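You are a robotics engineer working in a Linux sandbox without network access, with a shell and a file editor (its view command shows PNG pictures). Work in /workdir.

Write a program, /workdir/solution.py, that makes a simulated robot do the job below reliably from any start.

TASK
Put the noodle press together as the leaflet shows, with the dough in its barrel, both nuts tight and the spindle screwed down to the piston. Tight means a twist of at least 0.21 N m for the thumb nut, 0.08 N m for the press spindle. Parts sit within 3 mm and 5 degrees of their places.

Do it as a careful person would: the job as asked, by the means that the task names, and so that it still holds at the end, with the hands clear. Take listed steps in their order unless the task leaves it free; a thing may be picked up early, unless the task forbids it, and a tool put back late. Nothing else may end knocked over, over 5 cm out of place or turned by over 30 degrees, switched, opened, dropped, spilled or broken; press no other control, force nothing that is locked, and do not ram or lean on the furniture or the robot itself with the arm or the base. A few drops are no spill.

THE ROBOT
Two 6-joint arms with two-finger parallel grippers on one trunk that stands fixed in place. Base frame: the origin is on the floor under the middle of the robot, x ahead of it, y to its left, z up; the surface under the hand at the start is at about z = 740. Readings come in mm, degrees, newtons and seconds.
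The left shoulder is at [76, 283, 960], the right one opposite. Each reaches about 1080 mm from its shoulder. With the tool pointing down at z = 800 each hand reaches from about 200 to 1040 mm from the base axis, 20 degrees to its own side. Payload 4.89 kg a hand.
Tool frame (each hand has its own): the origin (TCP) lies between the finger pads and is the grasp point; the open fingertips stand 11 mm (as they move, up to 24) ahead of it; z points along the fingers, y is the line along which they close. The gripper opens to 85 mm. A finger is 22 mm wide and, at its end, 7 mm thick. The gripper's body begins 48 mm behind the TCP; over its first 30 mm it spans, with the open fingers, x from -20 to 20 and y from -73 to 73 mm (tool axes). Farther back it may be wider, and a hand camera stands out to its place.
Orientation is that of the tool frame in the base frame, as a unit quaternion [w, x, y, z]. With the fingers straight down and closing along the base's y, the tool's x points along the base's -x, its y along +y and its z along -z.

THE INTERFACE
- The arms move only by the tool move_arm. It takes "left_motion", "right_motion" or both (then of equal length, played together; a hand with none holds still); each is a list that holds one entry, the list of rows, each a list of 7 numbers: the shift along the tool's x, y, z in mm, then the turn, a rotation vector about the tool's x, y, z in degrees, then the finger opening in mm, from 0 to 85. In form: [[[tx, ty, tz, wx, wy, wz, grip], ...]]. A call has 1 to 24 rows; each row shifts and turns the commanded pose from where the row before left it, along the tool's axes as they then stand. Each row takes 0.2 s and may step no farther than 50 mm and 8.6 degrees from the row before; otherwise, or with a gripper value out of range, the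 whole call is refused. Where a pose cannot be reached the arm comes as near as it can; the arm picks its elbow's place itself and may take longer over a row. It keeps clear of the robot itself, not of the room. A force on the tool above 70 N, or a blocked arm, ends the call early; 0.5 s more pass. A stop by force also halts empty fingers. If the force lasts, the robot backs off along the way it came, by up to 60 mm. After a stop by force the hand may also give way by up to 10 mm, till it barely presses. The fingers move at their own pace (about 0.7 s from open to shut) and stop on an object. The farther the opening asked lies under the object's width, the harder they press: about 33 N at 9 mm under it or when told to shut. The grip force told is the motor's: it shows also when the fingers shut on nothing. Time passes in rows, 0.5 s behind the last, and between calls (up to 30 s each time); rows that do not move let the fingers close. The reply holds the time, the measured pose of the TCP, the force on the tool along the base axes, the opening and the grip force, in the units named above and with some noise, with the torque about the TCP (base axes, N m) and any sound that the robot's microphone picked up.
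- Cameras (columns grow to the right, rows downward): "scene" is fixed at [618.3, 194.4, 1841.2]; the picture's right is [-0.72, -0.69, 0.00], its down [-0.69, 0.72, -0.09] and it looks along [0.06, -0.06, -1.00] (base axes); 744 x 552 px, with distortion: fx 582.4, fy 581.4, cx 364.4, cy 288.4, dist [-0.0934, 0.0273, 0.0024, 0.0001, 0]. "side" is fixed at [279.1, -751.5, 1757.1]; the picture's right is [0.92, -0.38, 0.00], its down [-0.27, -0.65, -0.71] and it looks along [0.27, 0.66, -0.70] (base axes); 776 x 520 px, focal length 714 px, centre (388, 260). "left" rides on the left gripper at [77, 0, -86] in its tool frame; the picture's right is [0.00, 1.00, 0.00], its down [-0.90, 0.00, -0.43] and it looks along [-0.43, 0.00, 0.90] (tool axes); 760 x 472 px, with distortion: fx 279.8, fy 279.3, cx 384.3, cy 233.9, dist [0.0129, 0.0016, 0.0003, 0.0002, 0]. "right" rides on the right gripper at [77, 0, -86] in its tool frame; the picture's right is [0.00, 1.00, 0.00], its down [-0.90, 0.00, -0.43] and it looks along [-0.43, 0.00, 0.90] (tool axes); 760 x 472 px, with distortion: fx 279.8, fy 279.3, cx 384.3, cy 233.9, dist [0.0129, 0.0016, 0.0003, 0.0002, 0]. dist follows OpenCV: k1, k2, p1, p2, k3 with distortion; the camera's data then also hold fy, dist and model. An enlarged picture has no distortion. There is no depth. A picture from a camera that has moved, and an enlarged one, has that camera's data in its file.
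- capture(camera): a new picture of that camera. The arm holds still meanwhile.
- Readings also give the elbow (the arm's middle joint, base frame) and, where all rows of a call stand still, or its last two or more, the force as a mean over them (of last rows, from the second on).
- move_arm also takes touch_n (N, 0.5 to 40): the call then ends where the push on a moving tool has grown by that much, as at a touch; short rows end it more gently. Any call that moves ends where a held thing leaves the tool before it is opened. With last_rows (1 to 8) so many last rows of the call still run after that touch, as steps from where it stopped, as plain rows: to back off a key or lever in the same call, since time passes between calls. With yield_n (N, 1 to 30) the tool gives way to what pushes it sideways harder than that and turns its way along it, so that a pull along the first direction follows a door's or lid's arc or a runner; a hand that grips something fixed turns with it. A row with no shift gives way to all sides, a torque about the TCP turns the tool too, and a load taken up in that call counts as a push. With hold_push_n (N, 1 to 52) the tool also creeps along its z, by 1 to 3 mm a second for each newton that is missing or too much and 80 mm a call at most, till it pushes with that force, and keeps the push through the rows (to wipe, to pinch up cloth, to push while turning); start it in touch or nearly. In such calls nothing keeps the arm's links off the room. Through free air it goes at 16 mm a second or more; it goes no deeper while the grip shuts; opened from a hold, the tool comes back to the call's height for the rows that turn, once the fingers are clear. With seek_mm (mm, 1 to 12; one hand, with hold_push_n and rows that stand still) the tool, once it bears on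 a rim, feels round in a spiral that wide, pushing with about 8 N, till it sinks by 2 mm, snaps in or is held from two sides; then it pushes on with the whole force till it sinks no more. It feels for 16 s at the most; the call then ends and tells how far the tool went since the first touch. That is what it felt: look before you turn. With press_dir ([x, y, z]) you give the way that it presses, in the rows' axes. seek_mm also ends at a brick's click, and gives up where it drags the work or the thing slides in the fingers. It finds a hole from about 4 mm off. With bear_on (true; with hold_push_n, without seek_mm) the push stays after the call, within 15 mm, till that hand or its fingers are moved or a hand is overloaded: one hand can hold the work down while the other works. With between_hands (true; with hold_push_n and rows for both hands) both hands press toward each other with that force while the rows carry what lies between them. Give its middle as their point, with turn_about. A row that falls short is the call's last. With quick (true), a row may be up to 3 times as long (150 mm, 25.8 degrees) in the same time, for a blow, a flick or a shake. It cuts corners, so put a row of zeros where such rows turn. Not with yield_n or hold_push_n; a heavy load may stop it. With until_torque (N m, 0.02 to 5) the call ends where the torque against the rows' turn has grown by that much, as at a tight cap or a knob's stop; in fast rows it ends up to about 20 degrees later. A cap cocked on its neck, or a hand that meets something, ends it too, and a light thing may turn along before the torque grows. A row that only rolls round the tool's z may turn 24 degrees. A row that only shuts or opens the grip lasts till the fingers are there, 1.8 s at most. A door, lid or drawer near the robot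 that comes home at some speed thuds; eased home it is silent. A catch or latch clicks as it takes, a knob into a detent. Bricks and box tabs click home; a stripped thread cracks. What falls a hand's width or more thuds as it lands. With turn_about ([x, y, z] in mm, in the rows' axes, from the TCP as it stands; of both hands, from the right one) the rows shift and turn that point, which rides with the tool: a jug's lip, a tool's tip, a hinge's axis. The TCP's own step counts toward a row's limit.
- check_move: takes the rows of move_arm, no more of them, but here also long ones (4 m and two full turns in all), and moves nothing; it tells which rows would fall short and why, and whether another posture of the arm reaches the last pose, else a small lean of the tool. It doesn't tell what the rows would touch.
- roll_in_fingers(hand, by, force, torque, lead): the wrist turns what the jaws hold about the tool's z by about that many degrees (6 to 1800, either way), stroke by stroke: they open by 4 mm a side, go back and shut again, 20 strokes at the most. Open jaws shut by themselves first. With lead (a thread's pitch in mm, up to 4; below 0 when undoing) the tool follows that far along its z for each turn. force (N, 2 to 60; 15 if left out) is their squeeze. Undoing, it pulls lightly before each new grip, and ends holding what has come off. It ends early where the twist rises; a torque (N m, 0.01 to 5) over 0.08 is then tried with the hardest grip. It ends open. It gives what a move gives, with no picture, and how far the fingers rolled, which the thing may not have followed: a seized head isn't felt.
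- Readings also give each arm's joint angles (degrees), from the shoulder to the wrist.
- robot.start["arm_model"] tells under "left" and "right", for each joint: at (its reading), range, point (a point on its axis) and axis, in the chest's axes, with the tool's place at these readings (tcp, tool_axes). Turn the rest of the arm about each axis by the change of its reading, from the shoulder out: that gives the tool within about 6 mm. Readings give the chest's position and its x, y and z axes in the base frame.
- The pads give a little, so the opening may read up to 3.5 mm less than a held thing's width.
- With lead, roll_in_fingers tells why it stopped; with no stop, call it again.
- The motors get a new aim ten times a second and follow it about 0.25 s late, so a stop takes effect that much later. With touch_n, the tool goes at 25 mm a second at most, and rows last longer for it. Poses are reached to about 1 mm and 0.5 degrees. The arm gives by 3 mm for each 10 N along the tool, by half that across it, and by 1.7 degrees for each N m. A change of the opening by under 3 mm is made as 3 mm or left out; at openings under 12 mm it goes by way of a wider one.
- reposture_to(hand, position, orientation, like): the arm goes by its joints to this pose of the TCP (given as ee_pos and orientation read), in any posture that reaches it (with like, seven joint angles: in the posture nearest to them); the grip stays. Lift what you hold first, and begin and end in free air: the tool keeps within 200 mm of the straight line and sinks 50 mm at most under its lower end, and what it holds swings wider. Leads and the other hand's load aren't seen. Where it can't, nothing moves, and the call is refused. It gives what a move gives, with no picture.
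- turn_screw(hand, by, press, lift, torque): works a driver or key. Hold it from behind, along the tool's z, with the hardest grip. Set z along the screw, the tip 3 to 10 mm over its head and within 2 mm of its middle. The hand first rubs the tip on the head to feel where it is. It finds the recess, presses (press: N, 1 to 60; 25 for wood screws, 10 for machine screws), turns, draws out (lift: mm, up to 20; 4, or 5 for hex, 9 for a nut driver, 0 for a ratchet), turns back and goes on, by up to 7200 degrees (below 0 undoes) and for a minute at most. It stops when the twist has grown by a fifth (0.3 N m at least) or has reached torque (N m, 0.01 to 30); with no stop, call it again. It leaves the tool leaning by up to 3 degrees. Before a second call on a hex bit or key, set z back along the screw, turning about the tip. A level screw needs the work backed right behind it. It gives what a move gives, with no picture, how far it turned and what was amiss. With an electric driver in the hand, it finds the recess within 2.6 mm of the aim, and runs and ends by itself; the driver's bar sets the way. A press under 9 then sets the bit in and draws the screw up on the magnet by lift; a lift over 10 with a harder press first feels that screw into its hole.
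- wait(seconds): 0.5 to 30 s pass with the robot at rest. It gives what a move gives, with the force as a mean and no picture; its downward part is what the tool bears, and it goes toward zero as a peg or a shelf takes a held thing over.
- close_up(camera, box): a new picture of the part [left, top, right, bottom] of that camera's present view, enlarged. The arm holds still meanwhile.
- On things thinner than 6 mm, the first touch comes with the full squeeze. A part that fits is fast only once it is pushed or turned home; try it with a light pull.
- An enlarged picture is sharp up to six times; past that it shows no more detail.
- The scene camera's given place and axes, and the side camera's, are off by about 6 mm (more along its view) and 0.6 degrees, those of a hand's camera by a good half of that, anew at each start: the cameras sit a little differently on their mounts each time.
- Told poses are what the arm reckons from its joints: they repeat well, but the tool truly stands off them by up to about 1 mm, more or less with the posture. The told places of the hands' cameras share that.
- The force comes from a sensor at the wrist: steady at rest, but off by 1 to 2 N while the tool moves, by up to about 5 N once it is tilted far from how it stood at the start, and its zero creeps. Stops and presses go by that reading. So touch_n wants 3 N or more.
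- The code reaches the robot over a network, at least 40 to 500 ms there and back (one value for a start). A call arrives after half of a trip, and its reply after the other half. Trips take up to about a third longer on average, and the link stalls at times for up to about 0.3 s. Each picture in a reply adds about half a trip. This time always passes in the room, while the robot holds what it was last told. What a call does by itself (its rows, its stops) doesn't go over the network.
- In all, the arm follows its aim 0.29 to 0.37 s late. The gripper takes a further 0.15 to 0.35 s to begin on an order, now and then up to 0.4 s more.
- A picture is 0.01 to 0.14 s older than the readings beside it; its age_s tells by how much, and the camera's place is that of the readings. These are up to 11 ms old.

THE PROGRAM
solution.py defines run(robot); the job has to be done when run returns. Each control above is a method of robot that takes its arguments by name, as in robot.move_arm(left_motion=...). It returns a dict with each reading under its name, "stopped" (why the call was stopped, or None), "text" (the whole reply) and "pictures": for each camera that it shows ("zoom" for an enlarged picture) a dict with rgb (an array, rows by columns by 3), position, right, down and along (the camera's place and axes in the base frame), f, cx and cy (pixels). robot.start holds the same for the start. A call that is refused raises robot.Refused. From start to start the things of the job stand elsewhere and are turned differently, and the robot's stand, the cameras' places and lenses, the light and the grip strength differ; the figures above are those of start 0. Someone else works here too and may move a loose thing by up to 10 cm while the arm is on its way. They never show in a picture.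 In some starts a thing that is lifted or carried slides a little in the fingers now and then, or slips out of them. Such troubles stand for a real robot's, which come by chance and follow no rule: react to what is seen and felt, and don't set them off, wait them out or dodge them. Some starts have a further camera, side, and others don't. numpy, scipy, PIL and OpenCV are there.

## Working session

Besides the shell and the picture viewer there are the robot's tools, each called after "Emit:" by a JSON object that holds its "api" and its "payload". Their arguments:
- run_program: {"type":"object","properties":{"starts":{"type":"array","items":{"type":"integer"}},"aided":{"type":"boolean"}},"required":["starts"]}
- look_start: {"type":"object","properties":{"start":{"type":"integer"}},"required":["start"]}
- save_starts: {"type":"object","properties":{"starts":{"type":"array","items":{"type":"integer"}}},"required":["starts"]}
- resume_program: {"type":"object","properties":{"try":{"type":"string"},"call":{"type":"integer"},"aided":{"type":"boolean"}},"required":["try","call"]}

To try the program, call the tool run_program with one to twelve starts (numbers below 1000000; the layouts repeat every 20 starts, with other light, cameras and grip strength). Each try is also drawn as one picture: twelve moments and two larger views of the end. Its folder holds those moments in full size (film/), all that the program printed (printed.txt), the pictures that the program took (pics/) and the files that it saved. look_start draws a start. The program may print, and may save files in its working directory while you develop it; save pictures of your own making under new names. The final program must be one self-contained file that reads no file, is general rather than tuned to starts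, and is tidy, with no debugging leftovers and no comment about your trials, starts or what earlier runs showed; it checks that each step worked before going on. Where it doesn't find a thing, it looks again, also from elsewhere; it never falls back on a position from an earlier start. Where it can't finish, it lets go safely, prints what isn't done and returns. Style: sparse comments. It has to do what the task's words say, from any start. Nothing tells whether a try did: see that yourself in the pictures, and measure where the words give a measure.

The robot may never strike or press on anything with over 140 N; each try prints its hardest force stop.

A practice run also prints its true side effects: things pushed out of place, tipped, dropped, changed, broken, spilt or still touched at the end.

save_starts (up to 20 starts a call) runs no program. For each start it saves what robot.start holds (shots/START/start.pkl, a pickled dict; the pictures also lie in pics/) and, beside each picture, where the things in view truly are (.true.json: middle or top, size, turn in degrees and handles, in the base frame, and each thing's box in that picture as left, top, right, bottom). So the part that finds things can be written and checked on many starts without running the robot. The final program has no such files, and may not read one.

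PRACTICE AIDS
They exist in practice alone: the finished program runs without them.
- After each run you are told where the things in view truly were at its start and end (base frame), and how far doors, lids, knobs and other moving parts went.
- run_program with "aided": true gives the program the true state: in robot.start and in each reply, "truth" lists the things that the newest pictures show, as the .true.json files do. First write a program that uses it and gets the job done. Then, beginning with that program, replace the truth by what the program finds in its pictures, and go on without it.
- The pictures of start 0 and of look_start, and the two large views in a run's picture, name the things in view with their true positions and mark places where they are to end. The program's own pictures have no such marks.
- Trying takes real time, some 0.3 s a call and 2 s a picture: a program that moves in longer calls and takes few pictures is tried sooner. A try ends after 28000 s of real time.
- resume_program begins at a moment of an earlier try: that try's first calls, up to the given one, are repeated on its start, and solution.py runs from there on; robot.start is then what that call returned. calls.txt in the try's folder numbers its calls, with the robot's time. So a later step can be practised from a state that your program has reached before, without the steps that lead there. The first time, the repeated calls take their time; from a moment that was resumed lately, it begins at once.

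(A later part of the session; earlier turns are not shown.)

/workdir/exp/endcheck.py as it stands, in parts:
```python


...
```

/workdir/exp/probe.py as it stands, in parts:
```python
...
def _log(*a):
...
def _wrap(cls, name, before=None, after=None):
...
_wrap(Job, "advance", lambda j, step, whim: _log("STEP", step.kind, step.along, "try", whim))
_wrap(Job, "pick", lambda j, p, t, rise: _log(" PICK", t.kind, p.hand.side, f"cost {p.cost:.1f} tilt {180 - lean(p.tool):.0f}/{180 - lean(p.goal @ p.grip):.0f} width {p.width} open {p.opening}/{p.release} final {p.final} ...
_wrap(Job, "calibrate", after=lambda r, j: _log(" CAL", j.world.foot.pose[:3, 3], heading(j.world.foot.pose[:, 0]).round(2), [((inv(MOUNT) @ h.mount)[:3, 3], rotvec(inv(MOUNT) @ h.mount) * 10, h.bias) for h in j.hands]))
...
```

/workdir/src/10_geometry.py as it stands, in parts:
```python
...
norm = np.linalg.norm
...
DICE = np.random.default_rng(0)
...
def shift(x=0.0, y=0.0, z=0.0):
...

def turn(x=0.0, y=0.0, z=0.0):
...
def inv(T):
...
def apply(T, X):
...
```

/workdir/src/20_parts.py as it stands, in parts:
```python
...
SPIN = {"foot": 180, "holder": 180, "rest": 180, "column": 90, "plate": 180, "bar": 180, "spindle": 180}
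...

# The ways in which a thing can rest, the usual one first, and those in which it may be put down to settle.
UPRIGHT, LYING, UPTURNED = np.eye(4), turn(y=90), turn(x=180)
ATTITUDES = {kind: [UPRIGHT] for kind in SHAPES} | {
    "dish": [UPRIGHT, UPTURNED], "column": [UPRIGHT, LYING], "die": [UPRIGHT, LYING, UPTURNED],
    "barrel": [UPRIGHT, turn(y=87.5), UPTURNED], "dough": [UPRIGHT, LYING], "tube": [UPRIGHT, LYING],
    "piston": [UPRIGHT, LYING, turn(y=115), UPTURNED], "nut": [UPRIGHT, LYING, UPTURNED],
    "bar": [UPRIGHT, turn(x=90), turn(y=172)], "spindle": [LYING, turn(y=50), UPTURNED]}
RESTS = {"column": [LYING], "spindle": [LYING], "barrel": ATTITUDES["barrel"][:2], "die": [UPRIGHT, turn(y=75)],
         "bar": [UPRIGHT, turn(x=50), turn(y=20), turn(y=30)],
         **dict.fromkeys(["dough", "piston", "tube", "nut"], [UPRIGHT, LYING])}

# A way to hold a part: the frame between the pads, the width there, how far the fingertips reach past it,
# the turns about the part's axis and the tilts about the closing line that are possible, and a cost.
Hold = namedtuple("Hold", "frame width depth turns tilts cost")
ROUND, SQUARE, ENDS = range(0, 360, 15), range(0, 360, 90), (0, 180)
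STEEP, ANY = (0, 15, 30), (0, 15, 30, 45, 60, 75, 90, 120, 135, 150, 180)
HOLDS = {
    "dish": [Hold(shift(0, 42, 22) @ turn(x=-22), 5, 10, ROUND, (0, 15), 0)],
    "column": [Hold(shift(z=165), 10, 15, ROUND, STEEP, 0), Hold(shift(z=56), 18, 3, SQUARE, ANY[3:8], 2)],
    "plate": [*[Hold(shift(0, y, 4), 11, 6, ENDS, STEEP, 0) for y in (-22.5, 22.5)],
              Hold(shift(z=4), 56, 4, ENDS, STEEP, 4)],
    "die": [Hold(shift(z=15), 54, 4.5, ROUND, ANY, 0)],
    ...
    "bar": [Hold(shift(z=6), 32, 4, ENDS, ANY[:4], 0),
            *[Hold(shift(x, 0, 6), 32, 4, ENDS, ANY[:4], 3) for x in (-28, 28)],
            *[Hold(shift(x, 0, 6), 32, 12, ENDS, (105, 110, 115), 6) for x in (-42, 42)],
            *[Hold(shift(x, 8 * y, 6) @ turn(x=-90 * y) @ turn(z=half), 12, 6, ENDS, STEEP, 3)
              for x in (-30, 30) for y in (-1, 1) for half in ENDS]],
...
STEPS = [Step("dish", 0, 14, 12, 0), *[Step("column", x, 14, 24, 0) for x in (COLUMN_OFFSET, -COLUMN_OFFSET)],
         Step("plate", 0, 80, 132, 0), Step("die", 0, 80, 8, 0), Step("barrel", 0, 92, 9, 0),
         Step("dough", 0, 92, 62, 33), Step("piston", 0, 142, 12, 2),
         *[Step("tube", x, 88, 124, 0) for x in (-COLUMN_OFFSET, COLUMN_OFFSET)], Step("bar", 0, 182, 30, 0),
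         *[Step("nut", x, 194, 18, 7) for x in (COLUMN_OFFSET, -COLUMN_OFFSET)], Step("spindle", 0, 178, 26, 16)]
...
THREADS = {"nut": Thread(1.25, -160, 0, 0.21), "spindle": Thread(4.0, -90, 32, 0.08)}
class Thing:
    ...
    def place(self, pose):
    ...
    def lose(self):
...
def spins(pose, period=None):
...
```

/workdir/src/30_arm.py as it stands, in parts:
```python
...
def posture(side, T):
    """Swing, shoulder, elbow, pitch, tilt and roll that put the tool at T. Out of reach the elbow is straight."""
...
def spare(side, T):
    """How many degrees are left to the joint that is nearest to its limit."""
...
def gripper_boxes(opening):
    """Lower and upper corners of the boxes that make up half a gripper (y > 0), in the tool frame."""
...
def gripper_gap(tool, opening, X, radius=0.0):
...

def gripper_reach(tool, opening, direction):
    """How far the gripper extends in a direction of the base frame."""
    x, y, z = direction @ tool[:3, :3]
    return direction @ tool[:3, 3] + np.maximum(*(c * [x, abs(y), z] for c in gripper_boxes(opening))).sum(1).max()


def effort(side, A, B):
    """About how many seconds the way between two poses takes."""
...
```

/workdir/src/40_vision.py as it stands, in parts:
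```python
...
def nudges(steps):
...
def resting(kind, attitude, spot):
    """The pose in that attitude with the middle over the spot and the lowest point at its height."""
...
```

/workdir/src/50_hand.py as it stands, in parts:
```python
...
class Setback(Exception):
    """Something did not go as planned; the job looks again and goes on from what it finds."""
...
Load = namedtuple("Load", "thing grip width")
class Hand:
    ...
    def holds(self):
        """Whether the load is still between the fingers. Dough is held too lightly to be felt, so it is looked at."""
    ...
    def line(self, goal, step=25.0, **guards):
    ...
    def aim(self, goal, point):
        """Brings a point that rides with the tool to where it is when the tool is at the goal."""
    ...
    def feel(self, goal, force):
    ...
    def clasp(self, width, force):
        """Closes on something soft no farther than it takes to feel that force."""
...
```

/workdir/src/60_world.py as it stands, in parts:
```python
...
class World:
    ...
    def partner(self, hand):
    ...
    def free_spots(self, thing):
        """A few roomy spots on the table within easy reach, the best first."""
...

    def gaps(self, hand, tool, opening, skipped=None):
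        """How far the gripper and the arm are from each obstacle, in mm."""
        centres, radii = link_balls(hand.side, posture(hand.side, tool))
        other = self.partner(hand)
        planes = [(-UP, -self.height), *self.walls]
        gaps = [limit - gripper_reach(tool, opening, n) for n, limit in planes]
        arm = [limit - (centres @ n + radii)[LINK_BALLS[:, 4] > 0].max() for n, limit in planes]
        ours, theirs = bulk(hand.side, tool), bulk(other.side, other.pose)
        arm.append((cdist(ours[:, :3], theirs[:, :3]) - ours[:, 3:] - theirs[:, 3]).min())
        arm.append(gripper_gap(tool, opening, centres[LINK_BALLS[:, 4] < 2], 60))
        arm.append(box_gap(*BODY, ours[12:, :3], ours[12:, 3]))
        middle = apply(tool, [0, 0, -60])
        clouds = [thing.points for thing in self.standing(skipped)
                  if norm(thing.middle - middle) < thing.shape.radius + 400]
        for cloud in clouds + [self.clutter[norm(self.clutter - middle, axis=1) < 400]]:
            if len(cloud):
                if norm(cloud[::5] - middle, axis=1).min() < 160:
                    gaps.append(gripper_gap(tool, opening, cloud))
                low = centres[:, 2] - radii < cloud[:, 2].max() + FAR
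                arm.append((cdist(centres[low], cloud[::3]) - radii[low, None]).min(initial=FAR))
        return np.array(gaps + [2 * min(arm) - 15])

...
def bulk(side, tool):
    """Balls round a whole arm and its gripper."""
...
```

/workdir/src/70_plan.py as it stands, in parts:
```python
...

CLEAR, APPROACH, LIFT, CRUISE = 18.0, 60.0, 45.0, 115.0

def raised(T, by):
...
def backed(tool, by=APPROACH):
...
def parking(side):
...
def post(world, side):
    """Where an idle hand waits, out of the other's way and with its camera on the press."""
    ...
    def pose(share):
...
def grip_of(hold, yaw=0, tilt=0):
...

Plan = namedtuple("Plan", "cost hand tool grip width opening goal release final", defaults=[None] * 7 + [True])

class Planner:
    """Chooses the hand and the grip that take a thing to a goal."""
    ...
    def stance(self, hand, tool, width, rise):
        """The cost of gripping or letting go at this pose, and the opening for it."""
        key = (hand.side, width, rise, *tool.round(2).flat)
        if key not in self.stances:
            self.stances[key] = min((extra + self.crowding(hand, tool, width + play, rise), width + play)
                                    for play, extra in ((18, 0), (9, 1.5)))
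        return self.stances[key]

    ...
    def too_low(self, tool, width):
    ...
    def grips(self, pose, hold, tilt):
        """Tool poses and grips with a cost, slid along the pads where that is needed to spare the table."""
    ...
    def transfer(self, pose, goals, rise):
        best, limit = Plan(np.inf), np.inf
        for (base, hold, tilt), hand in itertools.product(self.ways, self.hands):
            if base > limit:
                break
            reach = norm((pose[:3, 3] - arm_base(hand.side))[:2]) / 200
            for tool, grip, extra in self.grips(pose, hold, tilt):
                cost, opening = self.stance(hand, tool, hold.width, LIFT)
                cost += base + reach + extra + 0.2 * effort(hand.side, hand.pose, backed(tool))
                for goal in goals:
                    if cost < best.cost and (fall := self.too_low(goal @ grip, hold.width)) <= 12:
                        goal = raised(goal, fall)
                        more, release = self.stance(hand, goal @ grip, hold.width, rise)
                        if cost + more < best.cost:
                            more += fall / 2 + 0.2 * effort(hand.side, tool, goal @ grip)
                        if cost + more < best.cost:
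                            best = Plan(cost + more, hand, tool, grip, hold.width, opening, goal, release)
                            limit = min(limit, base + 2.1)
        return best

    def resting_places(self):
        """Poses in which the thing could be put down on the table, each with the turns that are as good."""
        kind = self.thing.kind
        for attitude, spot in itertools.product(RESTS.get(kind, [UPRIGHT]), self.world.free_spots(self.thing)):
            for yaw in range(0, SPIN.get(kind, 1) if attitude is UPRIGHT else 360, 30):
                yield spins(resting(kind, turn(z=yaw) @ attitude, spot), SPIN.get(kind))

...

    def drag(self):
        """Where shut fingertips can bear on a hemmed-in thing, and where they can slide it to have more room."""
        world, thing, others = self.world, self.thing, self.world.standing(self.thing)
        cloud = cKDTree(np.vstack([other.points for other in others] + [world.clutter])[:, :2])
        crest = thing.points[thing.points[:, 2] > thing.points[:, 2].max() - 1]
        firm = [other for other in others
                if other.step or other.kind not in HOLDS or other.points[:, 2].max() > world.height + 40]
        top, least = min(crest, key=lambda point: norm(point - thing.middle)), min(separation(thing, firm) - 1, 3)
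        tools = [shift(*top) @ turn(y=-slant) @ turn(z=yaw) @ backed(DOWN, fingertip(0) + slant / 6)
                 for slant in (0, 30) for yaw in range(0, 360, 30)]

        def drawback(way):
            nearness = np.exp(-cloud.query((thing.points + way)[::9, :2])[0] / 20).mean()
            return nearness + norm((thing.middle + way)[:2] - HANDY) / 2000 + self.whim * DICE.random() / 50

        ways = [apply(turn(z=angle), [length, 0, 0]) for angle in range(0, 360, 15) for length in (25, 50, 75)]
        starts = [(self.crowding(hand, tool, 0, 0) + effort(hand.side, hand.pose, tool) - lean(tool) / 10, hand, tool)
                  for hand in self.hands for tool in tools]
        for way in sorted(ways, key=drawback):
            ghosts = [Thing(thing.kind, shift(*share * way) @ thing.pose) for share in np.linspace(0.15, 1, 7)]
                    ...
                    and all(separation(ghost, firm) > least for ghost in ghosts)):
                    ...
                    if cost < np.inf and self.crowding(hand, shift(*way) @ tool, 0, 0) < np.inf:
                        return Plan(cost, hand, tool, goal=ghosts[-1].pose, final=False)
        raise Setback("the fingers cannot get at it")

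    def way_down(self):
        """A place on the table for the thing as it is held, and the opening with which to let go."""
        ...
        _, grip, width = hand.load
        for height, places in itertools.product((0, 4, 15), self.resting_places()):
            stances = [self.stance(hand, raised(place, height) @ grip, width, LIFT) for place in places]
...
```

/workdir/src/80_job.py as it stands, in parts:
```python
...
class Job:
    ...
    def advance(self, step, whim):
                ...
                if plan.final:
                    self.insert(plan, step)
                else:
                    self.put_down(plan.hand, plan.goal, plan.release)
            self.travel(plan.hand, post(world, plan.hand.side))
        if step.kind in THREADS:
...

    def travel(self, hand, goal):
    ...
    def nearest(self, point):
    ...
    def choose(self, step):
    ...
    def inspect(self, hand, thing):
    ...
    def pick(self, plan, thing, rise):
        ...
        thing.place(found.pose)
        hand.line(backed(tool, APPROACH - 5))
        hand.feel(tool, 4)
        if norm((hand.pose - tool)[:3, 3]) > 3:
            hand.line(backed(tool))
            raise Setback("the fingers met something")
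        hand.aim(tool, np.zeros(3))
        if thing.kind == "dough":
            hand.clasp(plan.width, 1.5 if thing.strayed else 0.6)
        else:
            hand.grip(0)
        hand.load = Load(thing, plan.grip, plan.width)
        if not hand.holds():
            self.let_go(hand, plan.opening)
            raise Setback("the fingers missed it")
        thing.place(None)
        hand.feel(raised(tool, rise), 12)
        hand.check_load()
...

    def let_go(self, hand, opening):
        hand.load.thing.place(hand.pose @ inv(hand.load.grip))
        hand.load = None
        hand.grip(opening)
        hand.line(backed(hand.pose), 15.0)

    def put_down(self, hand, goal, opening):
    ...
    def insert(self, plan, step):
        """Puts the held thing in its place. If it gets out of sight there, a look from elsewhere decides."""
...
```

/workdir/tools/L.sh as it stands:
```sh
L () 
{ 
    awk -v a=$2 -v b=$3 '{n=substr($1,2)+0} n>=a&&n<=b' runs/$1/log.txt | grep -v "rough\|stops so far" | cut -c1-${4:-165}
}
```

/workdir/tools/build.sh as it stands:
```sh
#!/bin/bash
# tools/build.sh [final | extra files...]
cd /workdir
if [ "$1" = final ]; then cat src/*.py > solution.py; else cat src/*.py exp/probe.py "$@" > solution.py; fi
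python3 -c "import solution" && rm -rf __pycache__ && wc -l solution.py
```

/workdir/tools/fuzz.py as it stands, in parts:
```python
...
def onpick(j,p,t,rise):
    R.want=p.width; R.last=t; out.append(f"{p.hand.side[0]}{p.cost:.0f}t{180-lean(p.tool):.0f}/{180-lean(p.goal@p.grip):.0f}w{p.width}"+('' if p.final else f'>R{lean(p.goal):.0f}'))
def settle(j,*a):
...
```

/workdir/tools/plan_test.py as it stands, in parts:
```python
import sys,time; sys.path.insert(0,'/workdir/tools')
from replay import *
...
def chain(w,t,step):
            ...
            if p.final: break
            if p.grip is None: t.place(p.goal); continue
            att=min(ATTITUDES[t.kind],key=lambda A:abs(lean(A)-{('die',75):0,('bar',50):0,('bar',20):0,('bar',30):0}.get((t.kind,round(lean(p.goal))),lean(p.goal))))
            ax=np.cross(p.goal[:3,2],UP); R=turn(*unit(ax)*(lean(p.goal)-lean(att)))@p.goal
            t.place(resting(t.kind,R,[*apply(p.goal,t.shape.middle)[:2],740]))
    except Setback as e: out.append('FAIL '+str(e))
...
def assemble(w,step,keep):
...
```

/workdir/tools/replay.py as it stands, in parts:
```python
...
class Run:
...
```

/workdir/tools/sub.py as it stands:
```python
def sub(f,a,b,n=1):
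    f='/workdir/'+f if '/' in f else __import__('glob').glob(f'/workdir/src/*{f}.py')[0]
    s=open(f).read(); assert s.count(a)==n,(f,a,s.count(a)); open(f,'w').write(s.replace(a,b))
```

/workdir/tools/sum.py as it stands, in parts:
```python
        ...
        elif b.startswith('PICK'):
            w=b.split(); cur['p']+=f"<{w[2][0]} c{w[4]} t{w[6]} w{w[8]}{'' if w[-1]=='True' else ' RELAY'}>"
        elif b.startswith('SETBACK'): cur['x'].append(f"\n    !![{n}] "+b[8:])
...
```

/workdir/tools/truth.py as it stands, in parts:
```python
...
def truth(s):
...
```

```bash
cd /workdir && pkill -f fuzz.py; cat > /tmp/ed.py <<'EOF'
import sys,re; sys.path.insert(0,'/workdir/tools')
from sub import sub
s=open('src/20_parts.py').read()
a=s.index('RESTS = {'); b=s.index('# A way to hold a part')
s=s[:a]+'RESTS = {"column": [LYING], "spindle": [LYING], "dough": [UPRIGHT, LYING]}\n\n'+s[b:]
open('src/20_parts.py','w').write(s)
sub('parts','and those in which it may be put down to settle.','and those in which it is put down if not upright.')
sub('parts','''            *[Hold(shift(x, 0, 6), 32, 4, ENDS, ANY[:4], 3) for x in (-28, 28)],
            *[Hold(shift(x, 0, 6), 32, 12, ENDS, (105, 110, 115), 6) for x in (-42, 42)],
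''','''            *[Hold(shift(x, 0, 6), 32, 4, ENDS, ANY, 3) for x in (-28, 28)],
''')
sub('parts','''5, 10, ROUND, (0, 15), 0)],''','''5, 10, ROUND, (0, 15), 0), Hold(shift(z=3), 73, 5, ROUND, (180,), 3)],''')
sub('parts','''"bar": [UPRIGHT, turn(x=90), turn(y=172)]''','''"bar": [UPRIGHT, turn(x=90), UPTURNED]''')
sub('arm','''def gripper_reach(''','''def gripper_points(tool, opening):
    points = np.vstack([list(itertools.product(*np.linspace(low, high, 5).T))
                        for low, high in zip(*gripper_boxes(opening))])
    return apply(tool, np.vstack([points, points * [1, -1, 1]]))


def gripper_reach(''')
sub('world','''    def gaps(self, hand, tool, opening, skipped=None):''','''    def gaps(self, hand, tool, opening, skipped=None, other_tool=None):''')
sub('world','bulk(other.side, other.pose)','bulk(other.side, other.pose if other_tool is None else other_tool)')
sub('plan','CLEAR, APPROACH, LIFT, CRUISE = 18.0, 60.0, 45.0, 115.0','CLEAR, APPROACH, PARTING, LIFT, CRUISE = 18.0, 60.0, 120.0, 45.0, 115.0')
sub('plan','''Plan = namedtuple("Plan", "cost hand tool grip width opening goal release final", defaults=[None] * 7 + [True])''',
'''# How a thing is gripped and where it is let go: at its place (final), on the table, or to the other hand (sequel).
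Plan = namedtuple("Plan", "cost hand tool grip width opening goal release final sequel", defaults=[None] * 9)''')
sub('plan','''                    if cost < best.cost and (fall := self.too_low(goal @ grip, hold.width)) <= 12:''','''                    if cost < best.cost and (fall := self.too_low(goal @ grip, hold.width)) <= 6:''')
s=open('src/70_plan.py').read()
a=s.index('    def resting_places(self):'); b=s.index('    def drag(self):')
s=s[:a]+'''    def resting_places(self, attitudes=()):
        """Poses in which the thing could be put down on the table, each with the turns that are as good."""
        kind, spots = self.thing.kind, self.world.free_spots(self.thing)
        for attitude, spot in itertools.product([*RESTS.get(kind, [UPRIGHT]), *attitudes], spots):
            for yaw in range(0, SPIN.get(kind, 1) if attitude is UPRIGHT else 360, 30):
                yield spins(resting(kind, turn(z=yaw) @ attitude, spot), SPIN.get(kind))

    def direct(self, pose, step):
        goals = spins(raised(self.world.goal(step), step.short), None if step.kind in THREADS else SPIN.get(step.kind))
        return self.transfer(pose, goals, step.slide - step.short + 35)._replace(final=True)

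    def plan(self, step):
        """The way to the thing's place, or else to a spot on the table where it lies better."""
        plan, detours = self.direct(self.thing.pose, step), []
        if plan.hand:
            return plan
        for places in self.resting_places():
            plan = self.transfer(self.thing.pose, places, LIFT)
            if plan.hand and self.direct(plan.goal, step).hand:
                return plan
            detours += [plan] if plan.hand else []
        detours = detours or list(itertools.islice(self.hand_overs(), 25))
        return min(detours, key=lambda plan: plan.cost) if detours else self.drag()

    def hand_overs(self):
        """Ways for one hand to lift an overturned thing, and for the other to take it from there by its top."""
        world, thing, top = self.world, self.thing, HOLDS[self.thing.kind][0]
        gives = [Plan(base + extra + cost, hand, tool, grip, hold.width, opening, release=hold.width + 9)
                 for (base, hold, tilt), hand in itertools.product(self.ways, self.hands)
                 for tool, grip, extra in self.grips(thing.pose, hold, tilt)
                 for cost, opening in [self.stance(hand, tool, hold.width, LIFT)] if cost < np.inf]
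        for _ in range(1500 * bool(gives)):
            give = gives[DICE.integers(len(gives))]
            grip = grip_of(top, DICE.choice(top.turns), DICE.choice(top.tilts[:2]) * DICE.choice([-1, 1]))
            take = Plan(0, world.partner(give.hand), None, grip, top.width, top.width + 18)
            fingers = np.vstack([gripper_points(give.grip, opening) for opening in (give.width, give.release)])
            if all(gripper_gap(backed(grip, by), opening, fingers) > 4.5
                   for by, opening in ((0, take.width), (0, take.opening), (30, take.opening))):
                for goal in nudges(DICE.normal([560, 0, 1080, 0, 0, 0], [70, 90, 70, 120, 120, 120], (30, 6))):
                    if (cost := self.meeting(goal, give, take) + self.meeting(goal, take, give)) < np.inf:
                        yield give._replace(cost=give.cost + cost, goal=goal, sequel=take._replace(tool=goal @ grip))

    def meeting(self, pose, ours, theirs):
        """The effort for a hand to come up to a thing that the other hand holds at this pose."""
        hand, tool = ours.hand, pose @ ours.grip
        away = backed(tool, PARTING)
        if (min(spare(hand.side, tool), spare(hand.side, away)) > 5
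                and self.world.gaps(hand, tool, ours.opening, self.thing, parking(theirs.hand.side)).min() > CLEAR
                and self.world.gaps(hand, away, ours.opening, self.thing, pose @ theirs.grip).min() > CLEAR):
            return effort(hand.side, hand.pose, away)
        return np.inf

'''+s[b:]
s=s.replace("goal=ghosts[-1].pose, final=False)","goal=ghosts[-1].pose)").replace("itertools.product((0, 4, 15), self.resting_places())","itertools.product((0, 4, 15), self.resting_places(ATTITUDES[self.thing.kind]))")
s=s.replace("for play, extra in ((18, 0), (9, 1.5)))","for play, extra in ((18, 0), (9, 1.5)) if width + play < 85)")
open('src/70_plan.py','w').write(s)
sub('job','''                    self.insert(plan, step)
                else:''','''                    self.insert(plan, step)
                elif plan.sequel:
                    self.hand_over(plan, plan.sequel, thing)
                else:''')
sub('job','''        hand.line(backed(tool, APPROACH - 5))
        hand.feel(tool, 4)
        if norm((hand.pose - tool)[:3, 3]) > 3:
            hand.line(backed(tool))
            raise Setback("the fingers met something")
        hand.aim(tool, np.zeros(3))
        if thing.kind == "dough":
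            hand.clasp(plan.width, 1.5 if thing.strayed else 0.6)
        else:
            hand.grip(0)
        hand.load = Load(thing, plan.grip, plan.width)
        if not hand.holds():
            self.let_go(hand, plan.opening)
            raise Setback("the fingers missed it")
        thing.place(None)
''','''        self.seize(plan._replace(tool=tool), thing)
''')
sub('job','''    def let_go(self, hand, opening):
        hand.load.thing.place(hand.pose @ inv(hand.load.grip))
        hand.load = None
        hand.grip(opening)
        hand.line(backed(hand.pose), 15.0)
''','''    def seize(self, plan, thing, retreat=APPROACH):
        hand = plan.hand
        hand.line(backed(plan.tool, APPROACH - 5))
        hand.feel(plan.tool, 4)
        if norm((hand.pose - plan.tool)[:3, 3]) > 3:
            hand.line(backed(plan.tool, retreat))
            raise Setback("the fingers met something")
        hand.aim(plan.tool, np.zeros(3))
        if thing.kind == "dough":
            hand.clasp(plan.width, 1.5 if thing.strayed else 0.6)
        else:
            hand.grip(0)
        hand.load = Load(thing, plan.grip, plan.width)
        if not hand.holds():
            self.let_go(hand, plan.opening, retreat)
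            raise Setback("the fingers missed it")
        thing.place(None)

    def let_go(self, hand, opening, retreat=APPROACH):
        if not self.world.partner(hand).load:
            hand.load.thing.place(hand.pose @ inv(hand.load.grip))
        hand.load = None
        hand.grip(opening)
        hand.line(backed(hand.pose, retreat), 15.0)

    def hand_over(self, give, take, thing):
        """Passes the thing to the other hand, which sets it down the right way up."""
        self.travel(give.hand, give.goal @ give.grip)
        take.hand.grip(take.opening)
        self.travel(take.hand, backed(take.tool, PARTING))
        self.seize(take, thing, PARTING)
        self.let_go(give.hand, give.release, PARTING)
        self.travel(give.hand, post(self.world, give.hand.side))
        self.put_down(take.hand, *Planner(self.world, thing, [take.hand]).way_down())
        self.travel(take.hand, post(self.world, take.hand.side))
''')
s=open('tools/plan_test.py').read()
s=s.replace("            if p.grip is None: t.place(p.goal); continue\n","            if p.grip is None: t.place(p.goal); continue\n            if p.sequel:\n                out.append('HANDOVER '+str([posture(q.hand.side,p.goal@q.grip).round().astype(int).tolist() for q in (p,p.sequel)])); t.place(resting(t.kind,UPRIGHT,next(w.free_spots(t)))); continue\n")
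open('tools/plan_test.py','w').write(s)
s=open('tools/fuzz.py').read()
s=s.replace("('' if p.final else f'>R","('' if p.final else '>HAND' if p.sequel else f'>R")
open('tools/fuzz.py','w').write(s)
EOF
python3 /tmp/ed.py; cat > /tmp/bar.py <<'EOF'
import sys; sys.path.insert(0,'/workdir/tools')
from layout import *
for kind,A in [(k,UPTURNED) for k in ('bar','dish','die','barrel','piston','nut')]+[('bar',turn(x=90))]:
    w=world(30); t=[t for t in w.things if t.kind==kind][0]; step=[s for s in STEPS if s.kind==kind][0]; assemble(w,step,t)
    t.place(resting(kind,turn(z=40)@A,list(w.free_spots(t))[1])); print(kind,chain(w,t,step),flush=True)
EOF
OMP_NUM_THREADS=1 timeout 560 python3 /tmp/bar.py | cut -c1-250
```

```text
bar <r c15 t45/74 w32/50 g[-42.   0.  -8.] RELAY lean 63> HANDOVER [[0, 21, 85, 58, 59, -47], [-17, 9, 108, -24, -44, -34]] <l c6 t0/0 w32/50 g[ 0.  0. 25.]> 5s
dish <l c9 t0/78 w73/82 g[-0.  0. -7.] RELAY lean 102> HANDOVER [[-39, 34, 125, -78, -8, 4], [-5, 25, 91, 76, 45, 89]] <l c6 t22/22 w5/23 g[46. 12. 35.]> 6s
die <r c15 t0/73 w54/72 g[ 0.  0. -1.] RELAY lean 107> HANDOVER [[14, 33, 113, -63, 51, 14], [0, 55, 62, 128, -62, -102]] <l c6 t0/0 w54/72 g[ 0.  0. 30.]> 11s
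barrel <l c11 t45/59 w44/62 g[-4. -7. 24.] RELAY lean 76> HANDOVER [[-7, 25, 73, 46, -42, 30], [29, 15, 126, -75, 14, 81]] <r c4 t0/0 w49/67 g[ 0.  0. 62.]> 9s
piston <r c12 t60/54 w37/55 g[-10.  10.   1.] RELAY lean 67> HANDOVER [[-16, 9, 112, 12, 53, 117], [-25, 40, 89, -49, -54, 28]] <l c5 t0/0 w18/36 g[ 0.  0. 44.]> 10s
nut <r c16 t45/52 w30/48 g[  3. -11. -10.] RELAY lean 87> HANDOVER [[10, 22, 67, 26, 46, -28], [-22, 14, 126, -87, -15, -112]] <l c6 t0/0 w30/48 g[ 0.  0. 26.]> 13s
bar <l c11 t0/90 w12/30 g[-30.  26.   6.]> 1s
```

```bash
cd /workdir && cat > exp/upturn.py <<'EOF'


# ---- practice only: turn things upside down before their step
_up = {"dish", "die", "barrel", "piston", "nut", "bar"}
def _upturn(j, step, whim):
    if step.kind not in _up: return
    _up.discard(step.kind); t = j.choose(step); hand = j.nearest(t.middle); saved = HOLDS[t.kind]
    _log("NOTE UPTURN", t.kind)
    try:
        j.inspect(hand, t); j.travel(hand, post(j.world, hand.side))
        HOLDS[t.kind] = [[h for h in saved if 180 in h.tilts][0]._replace(tilts=(180,)), saved[0]]; RESTS[t.kind] = [UPTURNED]
        plans = list(itertools.islice(Planner(j.world, t, j.hands).hand_overs(), 25))
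        if not plans: return _log("NOTE no upturn")
        p = min(plans, key=lambda p: p.cost)
        j.pick(p, t, LIFT); j.hand_over(p, p.sequel, t)
    finally:
        HOLDS[t.kind] = saved; RESTS.pop(t.kind, None)
    t.lose(); raise Setback("upturned on purpose")
_wrap(Job, "advance", _upturn)
EOF
sed -i 's/final {p.final}"))/{"HANDOVER " * bool(p.sequel)}final {p.final}"))/' exp/probe.py; sed -i "s/{'' if w\[-1\]=='True' else ' RELAY'}/{'' if w[-1]=='True' else ' HAND' if 'HANDOVER' in w else ' RELAY'}/" tools/sum.py
tools/build.sh exp/upturn.py exp/endcheck.py; (OMP_NUM_THREADS=1 nohup python3 tools/fuzz.py dropped 0 20 > /tmp/fuzz_dropped.txt 2>&1 &)
```

```text
2010 solution.py
```

Emit:
{"api": "run_program", "payload": {"starts": [68,61], "aided": true}}

```text
start 68: the program ran to its end; ended at 125 s after 70 calls; force stops 0; side effects: none; picture: runs/026_start68/film.png
truly, at the start (base frame, mm): steel dish middle [549.0, 181.0, 755.0], turned 65.0 degrees; column middle [753.0, 494.0, 847.0], turned -87.0 degrees; spacer tube middle [901.0, -121.0, 787.0], turned -113.0 degrees; column middle [756.0, 439.0, 847.0], turned -87.0 degrees; spacer tube middle [863.0, -168.0, 787.0], turned -99.0 degrees; cradle plate middle [566.0, 439.0, 760.0], turned -81.0 degrees; bridge bar middle [815.0, 594.0, 751.0], turned 13.0 degrees; brass die middle [717.0, -79.0, 750.0], turned 32.0 degrees; barrel middle [835.0, 52.0, 771.0], turned -39.0 degrees; dough roll middle [704.0, -186.0, 769.0], turned -68.0 degrees; piston middle [575.0, 61.0, 758.0], turned -51.0 degrees; thumb nut middle [534.0, -207.0, 748.0], turned -103.0 degrees; thumb nut middle [680.0, 3.0, 748.0], turned 85.0 degrees; press spindle middle [877.0, 305.0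, 754.0], turned -22.0 degrees; plate rest middle [609.0, 445.0, 748.0], turned -81.0 degrees; column holder middle [756.0, 424.0, 759.0], turned -87.0 degrees
truly, at the end (base frame, mm): steel dish middle [566.0, -79.0, 755.0], turned -143.0 degrees; column middle [753.0, 494.0, 847.0], turned -87.0 degrees; spacer tube middle [901.0, -121.0, 787.0], turned -113.0 degrees; column middle [756.0, 439.0, 847.0], turned -87.0 degrees; spacer tube middle [863.0, -168.0, 787.0], turned -99.0 degrees; cradle plate middle [566.0, 439.0, 760.0], turned -81.0 degrees; bridge bar middle [815.0, 594.0, 751.0], turned 13.0 degrees; brass die middle [717.0, -79.0, 750.0], turned 32.0 degrees; barrel middle [835.0, 52.0, 771.0], turned -39.0 degrees; dough roll middle [704.0, -186.0, 769.0], turned -68.0 degrees; piston middle [575.0, 61.0, 758.0], turned -51.0 degrees; thumb nut middle [534.0, -207.0, 748.0], turned -103.0 degrees; thumb nut middle [680.0, 3.0, 748.0], turned 85.0 degrees; press spindle middle [877.0, 305.0, 754.0], turned -22.0 degrees; saucer middle [704.0, -186.0, 746.0], turned -68.0 degrees
dish: move_arm was refused: 91.0 is not a number from 0 to 85
dish: move_arm was refused: 91.0 is not a number from 0 to 85
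dish: move_arm was refused: 91.0 is not a number from 0 to 85
dish: move_arm was refused: 91.0 is not a number from 0 to 85
dish: move_arm was refused: 91.0 is not a number from 0 to 85
dish: move_arm was refused: 91.0 is not a number from 0 to 85
dish: move_arm was refused: 91.0 is not a number from 0 to 85
dish: move_arm was refused: 91.0 is not a number from 0 to 85
dish: move_arm was refused: 91.0 is not a number from 0 to 85
dish: move_arm was refused: 91.0 is not a number from 0 to 85
dish: move_arm was refused: 91.0 is not a number from 0 to 85
dish: move_arm was refused: 91.0 is not a number from 0 to 85
The hands stay over the table: move_arm was refused: 91.0 is not a number from 0 to 85
Not done: dish, column, column, plate, die, barrel, dough, piston, tube, tube, bar, nut, nut, spindle

start 61: the program ran to its end; ended at 138 s after 71 calls; force stops 0; side effects: none; picture: runs/026_start61/film.png
truly, at the start (base frame, mm): steel dish middle [517.0, 16.0, 755.0], turned -146.0 degrees; column middle [822.0, 494.0, 847.0], turned -91.0 degrees; spacer tube middle [812.0, -100.0, 787.0], turned -51.0 degrees; column middle [821.0, 439.0, 847.0], turned -91.0 degrees; spacer tube middle [856.0, -147.0, 787.0], turned -109.0 degrees; cradle plate middle [640.0, 462.0, 760.0], turned -93.0 degrees; bridge bar middle [453.0, 436.0, 751.0], turned -74.0 degrees; brass die middle [536.0, 184.0, 750.0], turned -140.0 degrees; barrel middle [718.0, -2.0, 771.0], turned -88.0 degrees; dough roll middle [631.0, -204.0, 769.0], turned -78.0 degrees; piston middle [631.0, -55.0, 758.0], turned -70.0 degrees; thumb nut middle [501.0, -243.0, 748.0], turned -20.0 degrees; thumb nut middle [658.0, -325.0, 748.0], turned 149.0 degrees; press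 spindle middle [797.0, 184.0, 754.0], turned -85.0 degrees; press foot middle [660.0, 160.0, 759.0], turned -90.0 degrees; saucer middle [631.0, -204.0, 746.0], turned -78.0 degrees
truly, at the end (base frame, mm): steel dish middle [517.0, 5.0, 755.0], turned -132.0 degrees; column middle [822.0, 494.0, 847.0], turned -91.0 degrees; spacer tube middle [812.0, -100.0, 787.0], turned -51.0 degrees; column middle [821.0, 439.0, 847.0], turned -91.0 degrees; spacer tube middle [856.0, -147.0, 787.0], turned -109.0 degrees; cradle plate middle [640.0, 462.0, 760.0], turned -93.0 degrees; bridge bar middle [453.0, 436.0, 751.0], turned -74.0 degrees; brass die middle [536.0, 184.0, 750.0], turned -140.0 degrees; barrel middle [718.0, -2.0, 771.0], turned -88.0 degrees; dough roll middle [631.0, -204.0, 769.0], turned -78.0 degrees; piston middle [631.0, -55.0, 758.0], turned -70.0 degrees; thumb nut middle [501.0, -243.0, 748.0], turned -20.0 degrees; thumb nut middle [658.0, -325.0, 748.0], turned 149.0 degrees; press spindle middle [797.0, 184.0, 754.0], turned -85.0 degrees; saucer middle [631.0, -204.0, 746.0], turned -78.0 degrees
dish: move_arm was refused: 91.0 is not a number from 0 to 85
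dish: move_arm was refused: 91.0 is not a number from 0 to 85
dish: move_arm was refused: 91.0 is not a number from 0 to 85
dish: move_arm was refused: 91.0 is not a number from 0 to 85
dish: move_arm was refused: 91.0 is not a number from 0 to 85
dish: move_arm was refused: 91.0 is not a number from 0 to 85
dish: move_arm was refused: 91.0 is not a number from 0 to 85
dish: move_arm was refused: 91.0 is not a number from 0 to 85
dish: move_arm was refused: 91.0 is not a number from 0 to 85
dish: move_arm was refused: 91.0 is not a number from 0 to 85
dish: move_arm was refused: 91.0 is not a number from 0 to 85
dish: move_arm was refused: 91.0 is not a number from 0 to 85
The hands stay over the table: move_arm was refused: 91.0 is not a number from 0 to 85
Not done: dish, column, column, plate, die, barrel, dough, piston, tube, tube, bar, nut, nut, spindle
```

```bash
cd /workdir && python3 - <<'EOF'
import sys; sys.path.insert(0,'/workdir/tools')
from sub import sub
sub('hand','''        self.opening = opening
''','''        self.opening = min(opening, 85)
''')
sub('plan'," if width + play < 85)",")")
EOF
tools/build.sh exp/upturn.py exp/endcheck.py
```

```text
2010 solution.py
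```

Emit:
{"api": "run_program", "payload": {"starts": [68,61], "aided": true}}

```text
start 68: the program ran to its end; ended at 1664 s after 749 calls; force stops 0; side effects: none; picture: runs/027_start68/film.png
truly, at the start (base frame, mm): steel dish middle [549.0, 181.0, 755.0], turned 65.0 degrees; column middle [753.0, 494.0, 847.0], turned -87.0 degrees; spacer tube middle [901.0, -121.0, 787.0], turned -113.0 degrees; column middle [756.0, 439.0, 847.0], turned -87.0 degrees; spacer tube middle [863.0, -168.0, 787.0], turned -99.0 degrees; cradle plate middle [566.0, 439.0, 760.0], turned -81.0 degrees; bridge bar middle [815.0, 594.0, 751.0], turned 13.0 degrees; brass die middle [717.0, -79.0, 750.0], turned 32.0 degrees; barrel middle [835.0, 52.0, 771.0], turned -39.0 degrees; dough roll middle [704.0, -186.0, 769.0], turned -68.0 degrees; piston middle [575.0, 61.0, 758.0], turned -51.0 degrees; thumb nut middle [534.0, -207.0, 748.0], turned -103.0 degrees; thumb nut middle [680.0, 3.0, 748.0], turned 85.0 degrees; press spindle middle [877.0, 305.0, 754.0], turned -22.0 degrees; plate rest middle [609.0, 445.0, 748.0], turned -81.0 degrees; column holder middle [756.0, 424.0, 759.0], turned -87.0 degrees
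truly, at the end (base frame, mm): steel dish middle [710.0, 159.0, 769.0], turned 127.0 degrees; column middle [710.0, 94.0, 853.0], turned -90.0 degrees; spacer tube middle [901.0, -121.0, 787.0], turned -113.0 degrees; column middle [710.0, 226.0, 853.0], turned -90.0 degrees; spacer tube middle [863.0, -168.0, 787.0], turned -99.0 degrees; cradle plate middle [710.0, 160.0, 824.0], turned -90.0 degrees; bridge bar middle [815.0, 594.0, 751.0], turned 13.0 degrees; brass die middle [710.0, 160.0, 830.0], turned 153.0 degrees; barrel middle [710.0, 160.0, 863.0], turned -59.0 degrees; dough roll middle [713.0, 162.0, 857.0], turned -117.0 degrees; piston middle [575.0, 61.0, 758.0], turned -51.0 degrees; thumb nut middle [534.0, -207.0, 748.0], turned -103.0 degrees; thumb nut middle [680.0, 3.0, 748.0], turned 85.0 degrees; press spindle middle [877.0, 305.0, 754.0], turned -22.0 degrees
dish: the left hand has no free way
die: upturned on purpose
barrel: upturned on purpose
dough: the dough does not sit right
dough: the fingers cannot get at it
dough: the fingers cannot get at it
dough: the fingers cannot get at it
dough: the fingers cannot get at it
dough: the fingers cannot get at it
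dough: the fingers cannot get at it
dough: the fingers cannot get at it
dough: the fingers cannot get at it
dough: the fingers cannot get at it
dough: the fingers cannot get at it
dough: the fingers cannot get at it
Not done: dough, piston, tube, tube, bar, nut, nut, spindle

start 61: the program ran to its end; ended at 162 s after 63 calls; force stops 0; side effects: none; picture: runs/027_start61/film.png
truly, at the start (base frame, mm): steel dish middle [517.0, 16.0, 755.0], turned -146.0 degrees; column middle [822.0, 494.0, 847.0], turned -91.0 degrees; spacer tube middle [812.0, -100.0, 787.0], turned -51.0 degrees; column middle [821.0, 439.0, 847.0], turned -91.0 degrees; spacer tube middle [856.0, -147.0, 787.0], turned -109.0 degrees; cradle plate middle [640.0, 462.0, 760.0], turned -93.0 degrees; bridge bar middle [453.0, 436.0, 751.0], turned -74.0 degrees; brass die middle [536.0, 184.0, 750.0], turned -140.0 degrees; barrel middle [718.0, -2.0, 771.0], turned -88.0 degrees; dough roll middle [631.0, -204.0, 769.0], turned -78.0 degrees; piston middle [631.0, -55.0, 758.0], turned -70.0 degrees; thumb nut middle [501.0, -243.0, 748.0], turned -20.0 degrees; thumb nut middle [658.0, -325.0, 748.0], turned 149.0 degrees; press spindle middle [797.0, 184.0, 754.0], turned -85.0 degrees; press foot middle [660.0, 160.0, 759.0], turned -90.0 degrees; saucer middle [631.0, -204.0, 746.0], turned -78.0 degrees
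truly, at the end (base frame, mm): steel dish middle [-357.0, 65.0, 15.0], turned 113.0 degrees; column middle [822.0, 494.0, 847.0], turned -91.0 degrees; spacer tube middle [812.0, -100.0, 787.0], turned -51.0 degrees; column middle [821.0, 439.0, 847.0], turned -91.0 degrees; spacer tube middle [856.0, -147.0, 787.0], turned -109.0 degrees; cradle plate middle [640.0, 462.0, 760.0], turned -93.0 degrees; bridge bar middle [453.0, 436.0, 751.0], turned -74.0 degrees; brass die middle [536.0, 184.0, 750.0], turned -140.0 degrees; barrel middle [718.0, -2.0, 771.0], turned -88.0 degrees; dough roll middle [631.0, -204.0, 769.0], turned -78.0 degrees; piston middle [631.0, -55.0, 758.0], turned -70.0 degrees; thumb nut middle [501.0, -243.0, 748.0], turned -20.0 degrees; thumb nut middle [658.0, -325.0, 748.0], turned 149.0 degrees; press spindle middle [797.0, 184.0, 754.0], turned -85.0 degrees; saucer middle [631.0, -204.0, 746.0], turned -78.0 degrees; press foot middle [660.0, 160.0, 759.0], turned -90.0 degrees
dish: the left hand has no free way
dish: the left hand has no free way
dish: the left hand has no free way
dish: the left hand has no free way
dish: the left hand has no free way
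dish: the left hand has no free way
dish: the left hand has no free way
dish: the left hand has no free way
dish: the left hand has no free way
dish: the left hand has no free way
dish: the left hand has no free way
dish: the left hand has no free way
The hands stay over the table: the left hand has no free way
Not done: dish, column, column, plate, die, barrel, dough, piston, tube, tube, bar, nut, nut, spindle
```

```bash
cd /workdir; . tools/L.sh; L 027_start61 47 63 140 | grep -v "SETBACK the left" | tail -14; echo; L 027_start68 50 75 140 | grep -v "aim>line" | head -20; python3 tools/sum.py 68 | cut -c1-160 | head -18; grep "confirm>refit dough" runs/027_start68/log.txt | grep -v rough | cut -c1-150 | head -2; python3 - <<'EOF'
import sys; sys.path.insert(0,'/workdir/tools')
from replay import *
for n in ('027_start68','022_start50','022_start53','022_start40','022_start41','024_start56'):
    R=Run(n); L=[t for k in sorted(R.truth) for t in R.truth[k] if t['name']=='dough roll']
    print(n,[(t['size'],t['tilt'],t['centre']) for t in (L[0],L[-1])])
EOF
```

```text
[50 t106]    mv l pick>feel>line 9 {'touch_n': 12} [475.1, 38.1, 818.6] F [0.2, 0.5, -1.3] Mz -0.04 w 4.3 22.6 
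[51 t112]    mv l _upturn>hand_over>travel 24  [523.3, 83.7, 1155.9] F [-0.8, 0.8, -1.1] Mz 0.11 w 4.3 22.7 
[52 t114]    mv l _upturn>hand_over>travel 3  [527.7, 88.5, 1184.5] F [0.1, 0.9, -1.9] Mz 0.0 w 4.3 22.8 
[53 t115]    mv r _upturn>hand_over>grip 1  [430.3, -203.9, 1099.5] F [0.8, -1.3, 0.6] Mz 0.13 w 85.1 0.1 
[54 t118]    mv r _upturn>hand_over>travel 15  [439.9, -47.7, 1227.3] F [2.1, -1.1, 2.3] Mz 0.28 w 85.1 0.0 
[55 t120]    mv r hand_over>seize>line 3  [486.1, -7.8, 1212.1] F [1.6, -1.3, 2.0] Mz 0.28 w 85.1 0.1 
[56 t123]    mv r seize>feel>line 12 {'touch_n': 4} [527.8, 28.5, 1199.0] F [1.9, -1.4, 2.1] Mz 0.31 w 85.1 0.1 
[57 t124]    mv r seize>aim>line 1  [527.3, 27.5, 1198.6] F [2.2, -1.3, 2.4] Mz 0.31 w 85.1 0.0 
[58 t127]    mv r hand_over>seize>grip 1  [526.9, 27.0, 1198.8] F [-0.2, -1.2, 4.5] Mz 0.33 w 71.6 24.4 
[59 t128]    mv l hand_over>let_go>grip 1  [529.0, 88.8, 1183.8] F [1.7, 0.1, -4.4] Mz 0.17 w 14.4 2.1 STOP stopped in row 1 (right hand): t
[60 t129]    mv l hand_over>let_go>line 9  [533.1, 95.1, 1182.0] F [3.3, 1.3, -1.2] Mz 0.13 w 13.1 3.0 STOP stopped in row 1 (right hand): t
[61 t158]    mv r finish>feel>line 19 {'touch_n': 4} [519.3, 26.7, 852.8] F [2.4, -1.1, 2.0] Mz 0.32 w 0.0 20.9 STOP stopped in row 16 (righ
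[62 t160]    mv r finish>let_go>grip 1  [519.4, 26.7, 852.7] F [2.5, -1.0, 1.8] Mz 0.31 w 82.1 0.1 
[63 t162]    mv r finish>let_go>line 5  [475.0, -11.5, 866.9] F [2.1, -1.2, 2.1] Mz 0.29 w 82.1 0.0 

[50 t104]    mv l withdraw>put_down>travel 17  [535.6, -46.0, 820.1] F [0.7, 0.6, -0.3] Mz -0.03 w 5.1 36.3 
[51 t107]    mv l put_down>feel>line 10 {'touch_n': 4} [535.0, -45.7, 774.7] F [1.5, -0.1, 3.0] Mz -0.03 w 5.1 36.2 
[52 t108]    mv l put_down>let_go>grip 1  [535.2, -45.6, 773.1] F [0.9, 0.7, 0.0] Mz -0.06 w 22.8 0.0 
[53 t110]    mv l put_down>let_go>line 4  [519.1, -29.5, 828.9] F [0.6, 0.7, -0.5] Mz -0.07 w 22.8 0.1 
[54 t114]    mv l survey>withdraw>travel 18  [219.5, 299.2, 1061.2] F [0.2, -0.4, 0.1] Mz 0.01 w 22.8 0.1 
[55 t117]    mv r survey>withdraw>travel 11  [219.6, -299.7, 1060.5] F [0.1, 0.1, -0.1] Mz 0.03 w 85.3 0.0 
[65 t117]  OVERHEAD 12
[65 t117]   fit 58 survey>follow_press foot 0.83/0.83 d [-0.  0.  0.] at [710.3 159.9 740. ] lean 0.0  0.1s
[65 t117]   fit 59 survey>follow_press foot 0.83/0.83 d [0. 0. 0.] at [710.3 159.9 740. ] lean 0.0  0.1s
[65 t117]   fit 60 survey>refresh holder 0.81/0.81 d [-0. -0.  0.] at [757.8 424.  740. ] lean 0.0  0.0s
[65 t117]   fit 61 survey>refresh rest 0.81/0.81 d [0. 0. 0.] at [610.  446.2 740. ] lean 0.0  0.0s
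[65 t117]   fit 62 survey>refresh saucer 0.74/0.74 d [0.  0.1 0. ] at [ 703.  -185.2  740. ] lean 0.0  0.0s
[65 t117]   fit 63 survey>refresh plate 0.74/0.74 d [-0. -0.  0.] at [566.9 440.5 754.5] lean 0.0 err [ 0.9  1.5 -1.5] 0.0s
[65 t117]   fit 64 survey>refresh bar 0.80/0.80 d [ 0. -0. -0.] at [817.4 594.8 740. ] lean 0.0 err [ 2.4  0.8 -0. ] 0.1s
[65 t117]   fit 65 survey>refresh dish 0.85/0.85 d [-2.1  2.3  0. ] at [567.  -77.4 739.9] lean 0.6 err [-0.   0.7 -0.6] 0.1s
[65 t117]   fit 66 survey>refresh die 0.80/0.80 d [0. 0. 0.] at [716.2 -79.1 740. ] lean 0.0 err [-0.8 -0.1  0.5] 0.0s
[65 t117]   fit 67 survey>refresh dough 0.82/0.82 d [-0. -0.  0.] at [ 702.7 -186.1  743.8] lean 0.0 err [-1.3 -0.1 -0.2] 0.1s
[65 t117]   fit 68 survey>refresh column 0.76/0.76 d [-0.  0.  0.] at [757.2 438.7 748. ] lean 0.1 err [ 1.1 -0.2 -0. ] 0.0s
[65 t117]   fit 69 survey>refresh column 0.73/0.73 d [ 0.  -0.1 -0. ] at [754.8 494.1 748. ] lean 0.2 err [ 1.7 -0.3 -0. ] 0.0s
[65 t117]   fit 70 survey>refresh spindle 0.60/0.60 d [-0.1  0.1 -0. ] at [922.  289.  753.8] lean 90.0 err [ 1.9  0.4 -0.2] 0.1s
== 027_start68
start m0.91 <l c6.5 t22/79 w5 HAND> 
    [35] UPTURN dish 
    !![49] the left hand has no free way
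[68] dish m0.90 p0.90 w0.79 l0.80 c0.86 <r c6.9 t23/22 w5>
[92] column m0.87 p0.90 w0.73 l0.74 c0.80 <l c4.0 t0/0 w10>
[117] column m0.88 p0.84 w0.73 l0.72 c0.75 <l c4.1 t0/0 w10>
[143] plate m0.88 p0.85 w0.70 l0.68 c0.76 <l c7.0 t0/0 w11><r c5.5 t0/108 w54 HAND> 
    [170] UPTURN die 
    !![199] upturned on purpose
[217] die m0.90 p0.91 w0.65 l0.75 c0.74 <r c14.7 t60/72 w54 HAND><r c6.8 t0/0 w54><l c5.0 t0/81 w49 HAND> 
    [274] UPTURN barrel 
    !![306] upturned on purpose
[326] barrel m0.88 p0.95 w0.66 l0.76 c0.79 <r c10.6 t45/67 w44 HAND><r c4.6 t0/0 w49>
[385] dough m0.88 p0.93 w0.64 l0.71 c0.73 <r c6.0 t15/15 w33> 
    [404] squeeze 0.08 ask 31 w 31.6 
    [410] squeeze 0.75 ask 30 w 29.9 
    !![427] the dough does not sit right
[427 t842]   fit 413 confirm>refit dough 0.73/0.75 d [ 0.1 -0.1 -0.1] at [714.5 161.  831.9] lean 1.0 err [ 1.2 -0.7 -0.2] 0.1s
[427 t842]   fit 415 confirm>refit dough 0.51/0.46 d [-0.3 -0.8 -0.4] at [708.1 157.8 844.5] lean 4.6 err [-2.9 -4.6 12.4] 0.1s
027_start68 [([33.0, 33.0, 50.0], 0, [704.0, -186.0, 769.0]), ([33.0, 33.0, 50.0], 0, [713.0, 162.0, 857.0])]
022_start50 [([33.0, 33.0, 50.0], 0, [737.0, -335.0, 769.0]), ([33.0, 33.0, 50.0], 0, [761.0, 11.0, 857.0])]
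022_start53 [([33.0, 33.0, 50.0], 0, [561.0, -359.0, 769.0]), ([33.0, 33.0, 50.0], 0, [561.0, 10.0, 857.0])]
022_start40 [([33.0, 33.0, 50.0], 0, [655.0, -276.0, 769.0]), ([33.0, 33.0, 50.0], 0, [660.0, 111.0, 857.0])]
022_start41 [([33.0, 33.0, 50.0], 0, [631.0, -204.0, 769.0]), ([33.0, 33.0, 50.0], 0, [659.0, 161.0, 857.0])]
024_start56 [([33.0, 33.0, 50.0], 0, [673.0, -299.0, 769.0]), ([33.0, 33.0, 50.0], 180, [712.0, 11.0, 857.0])]
```

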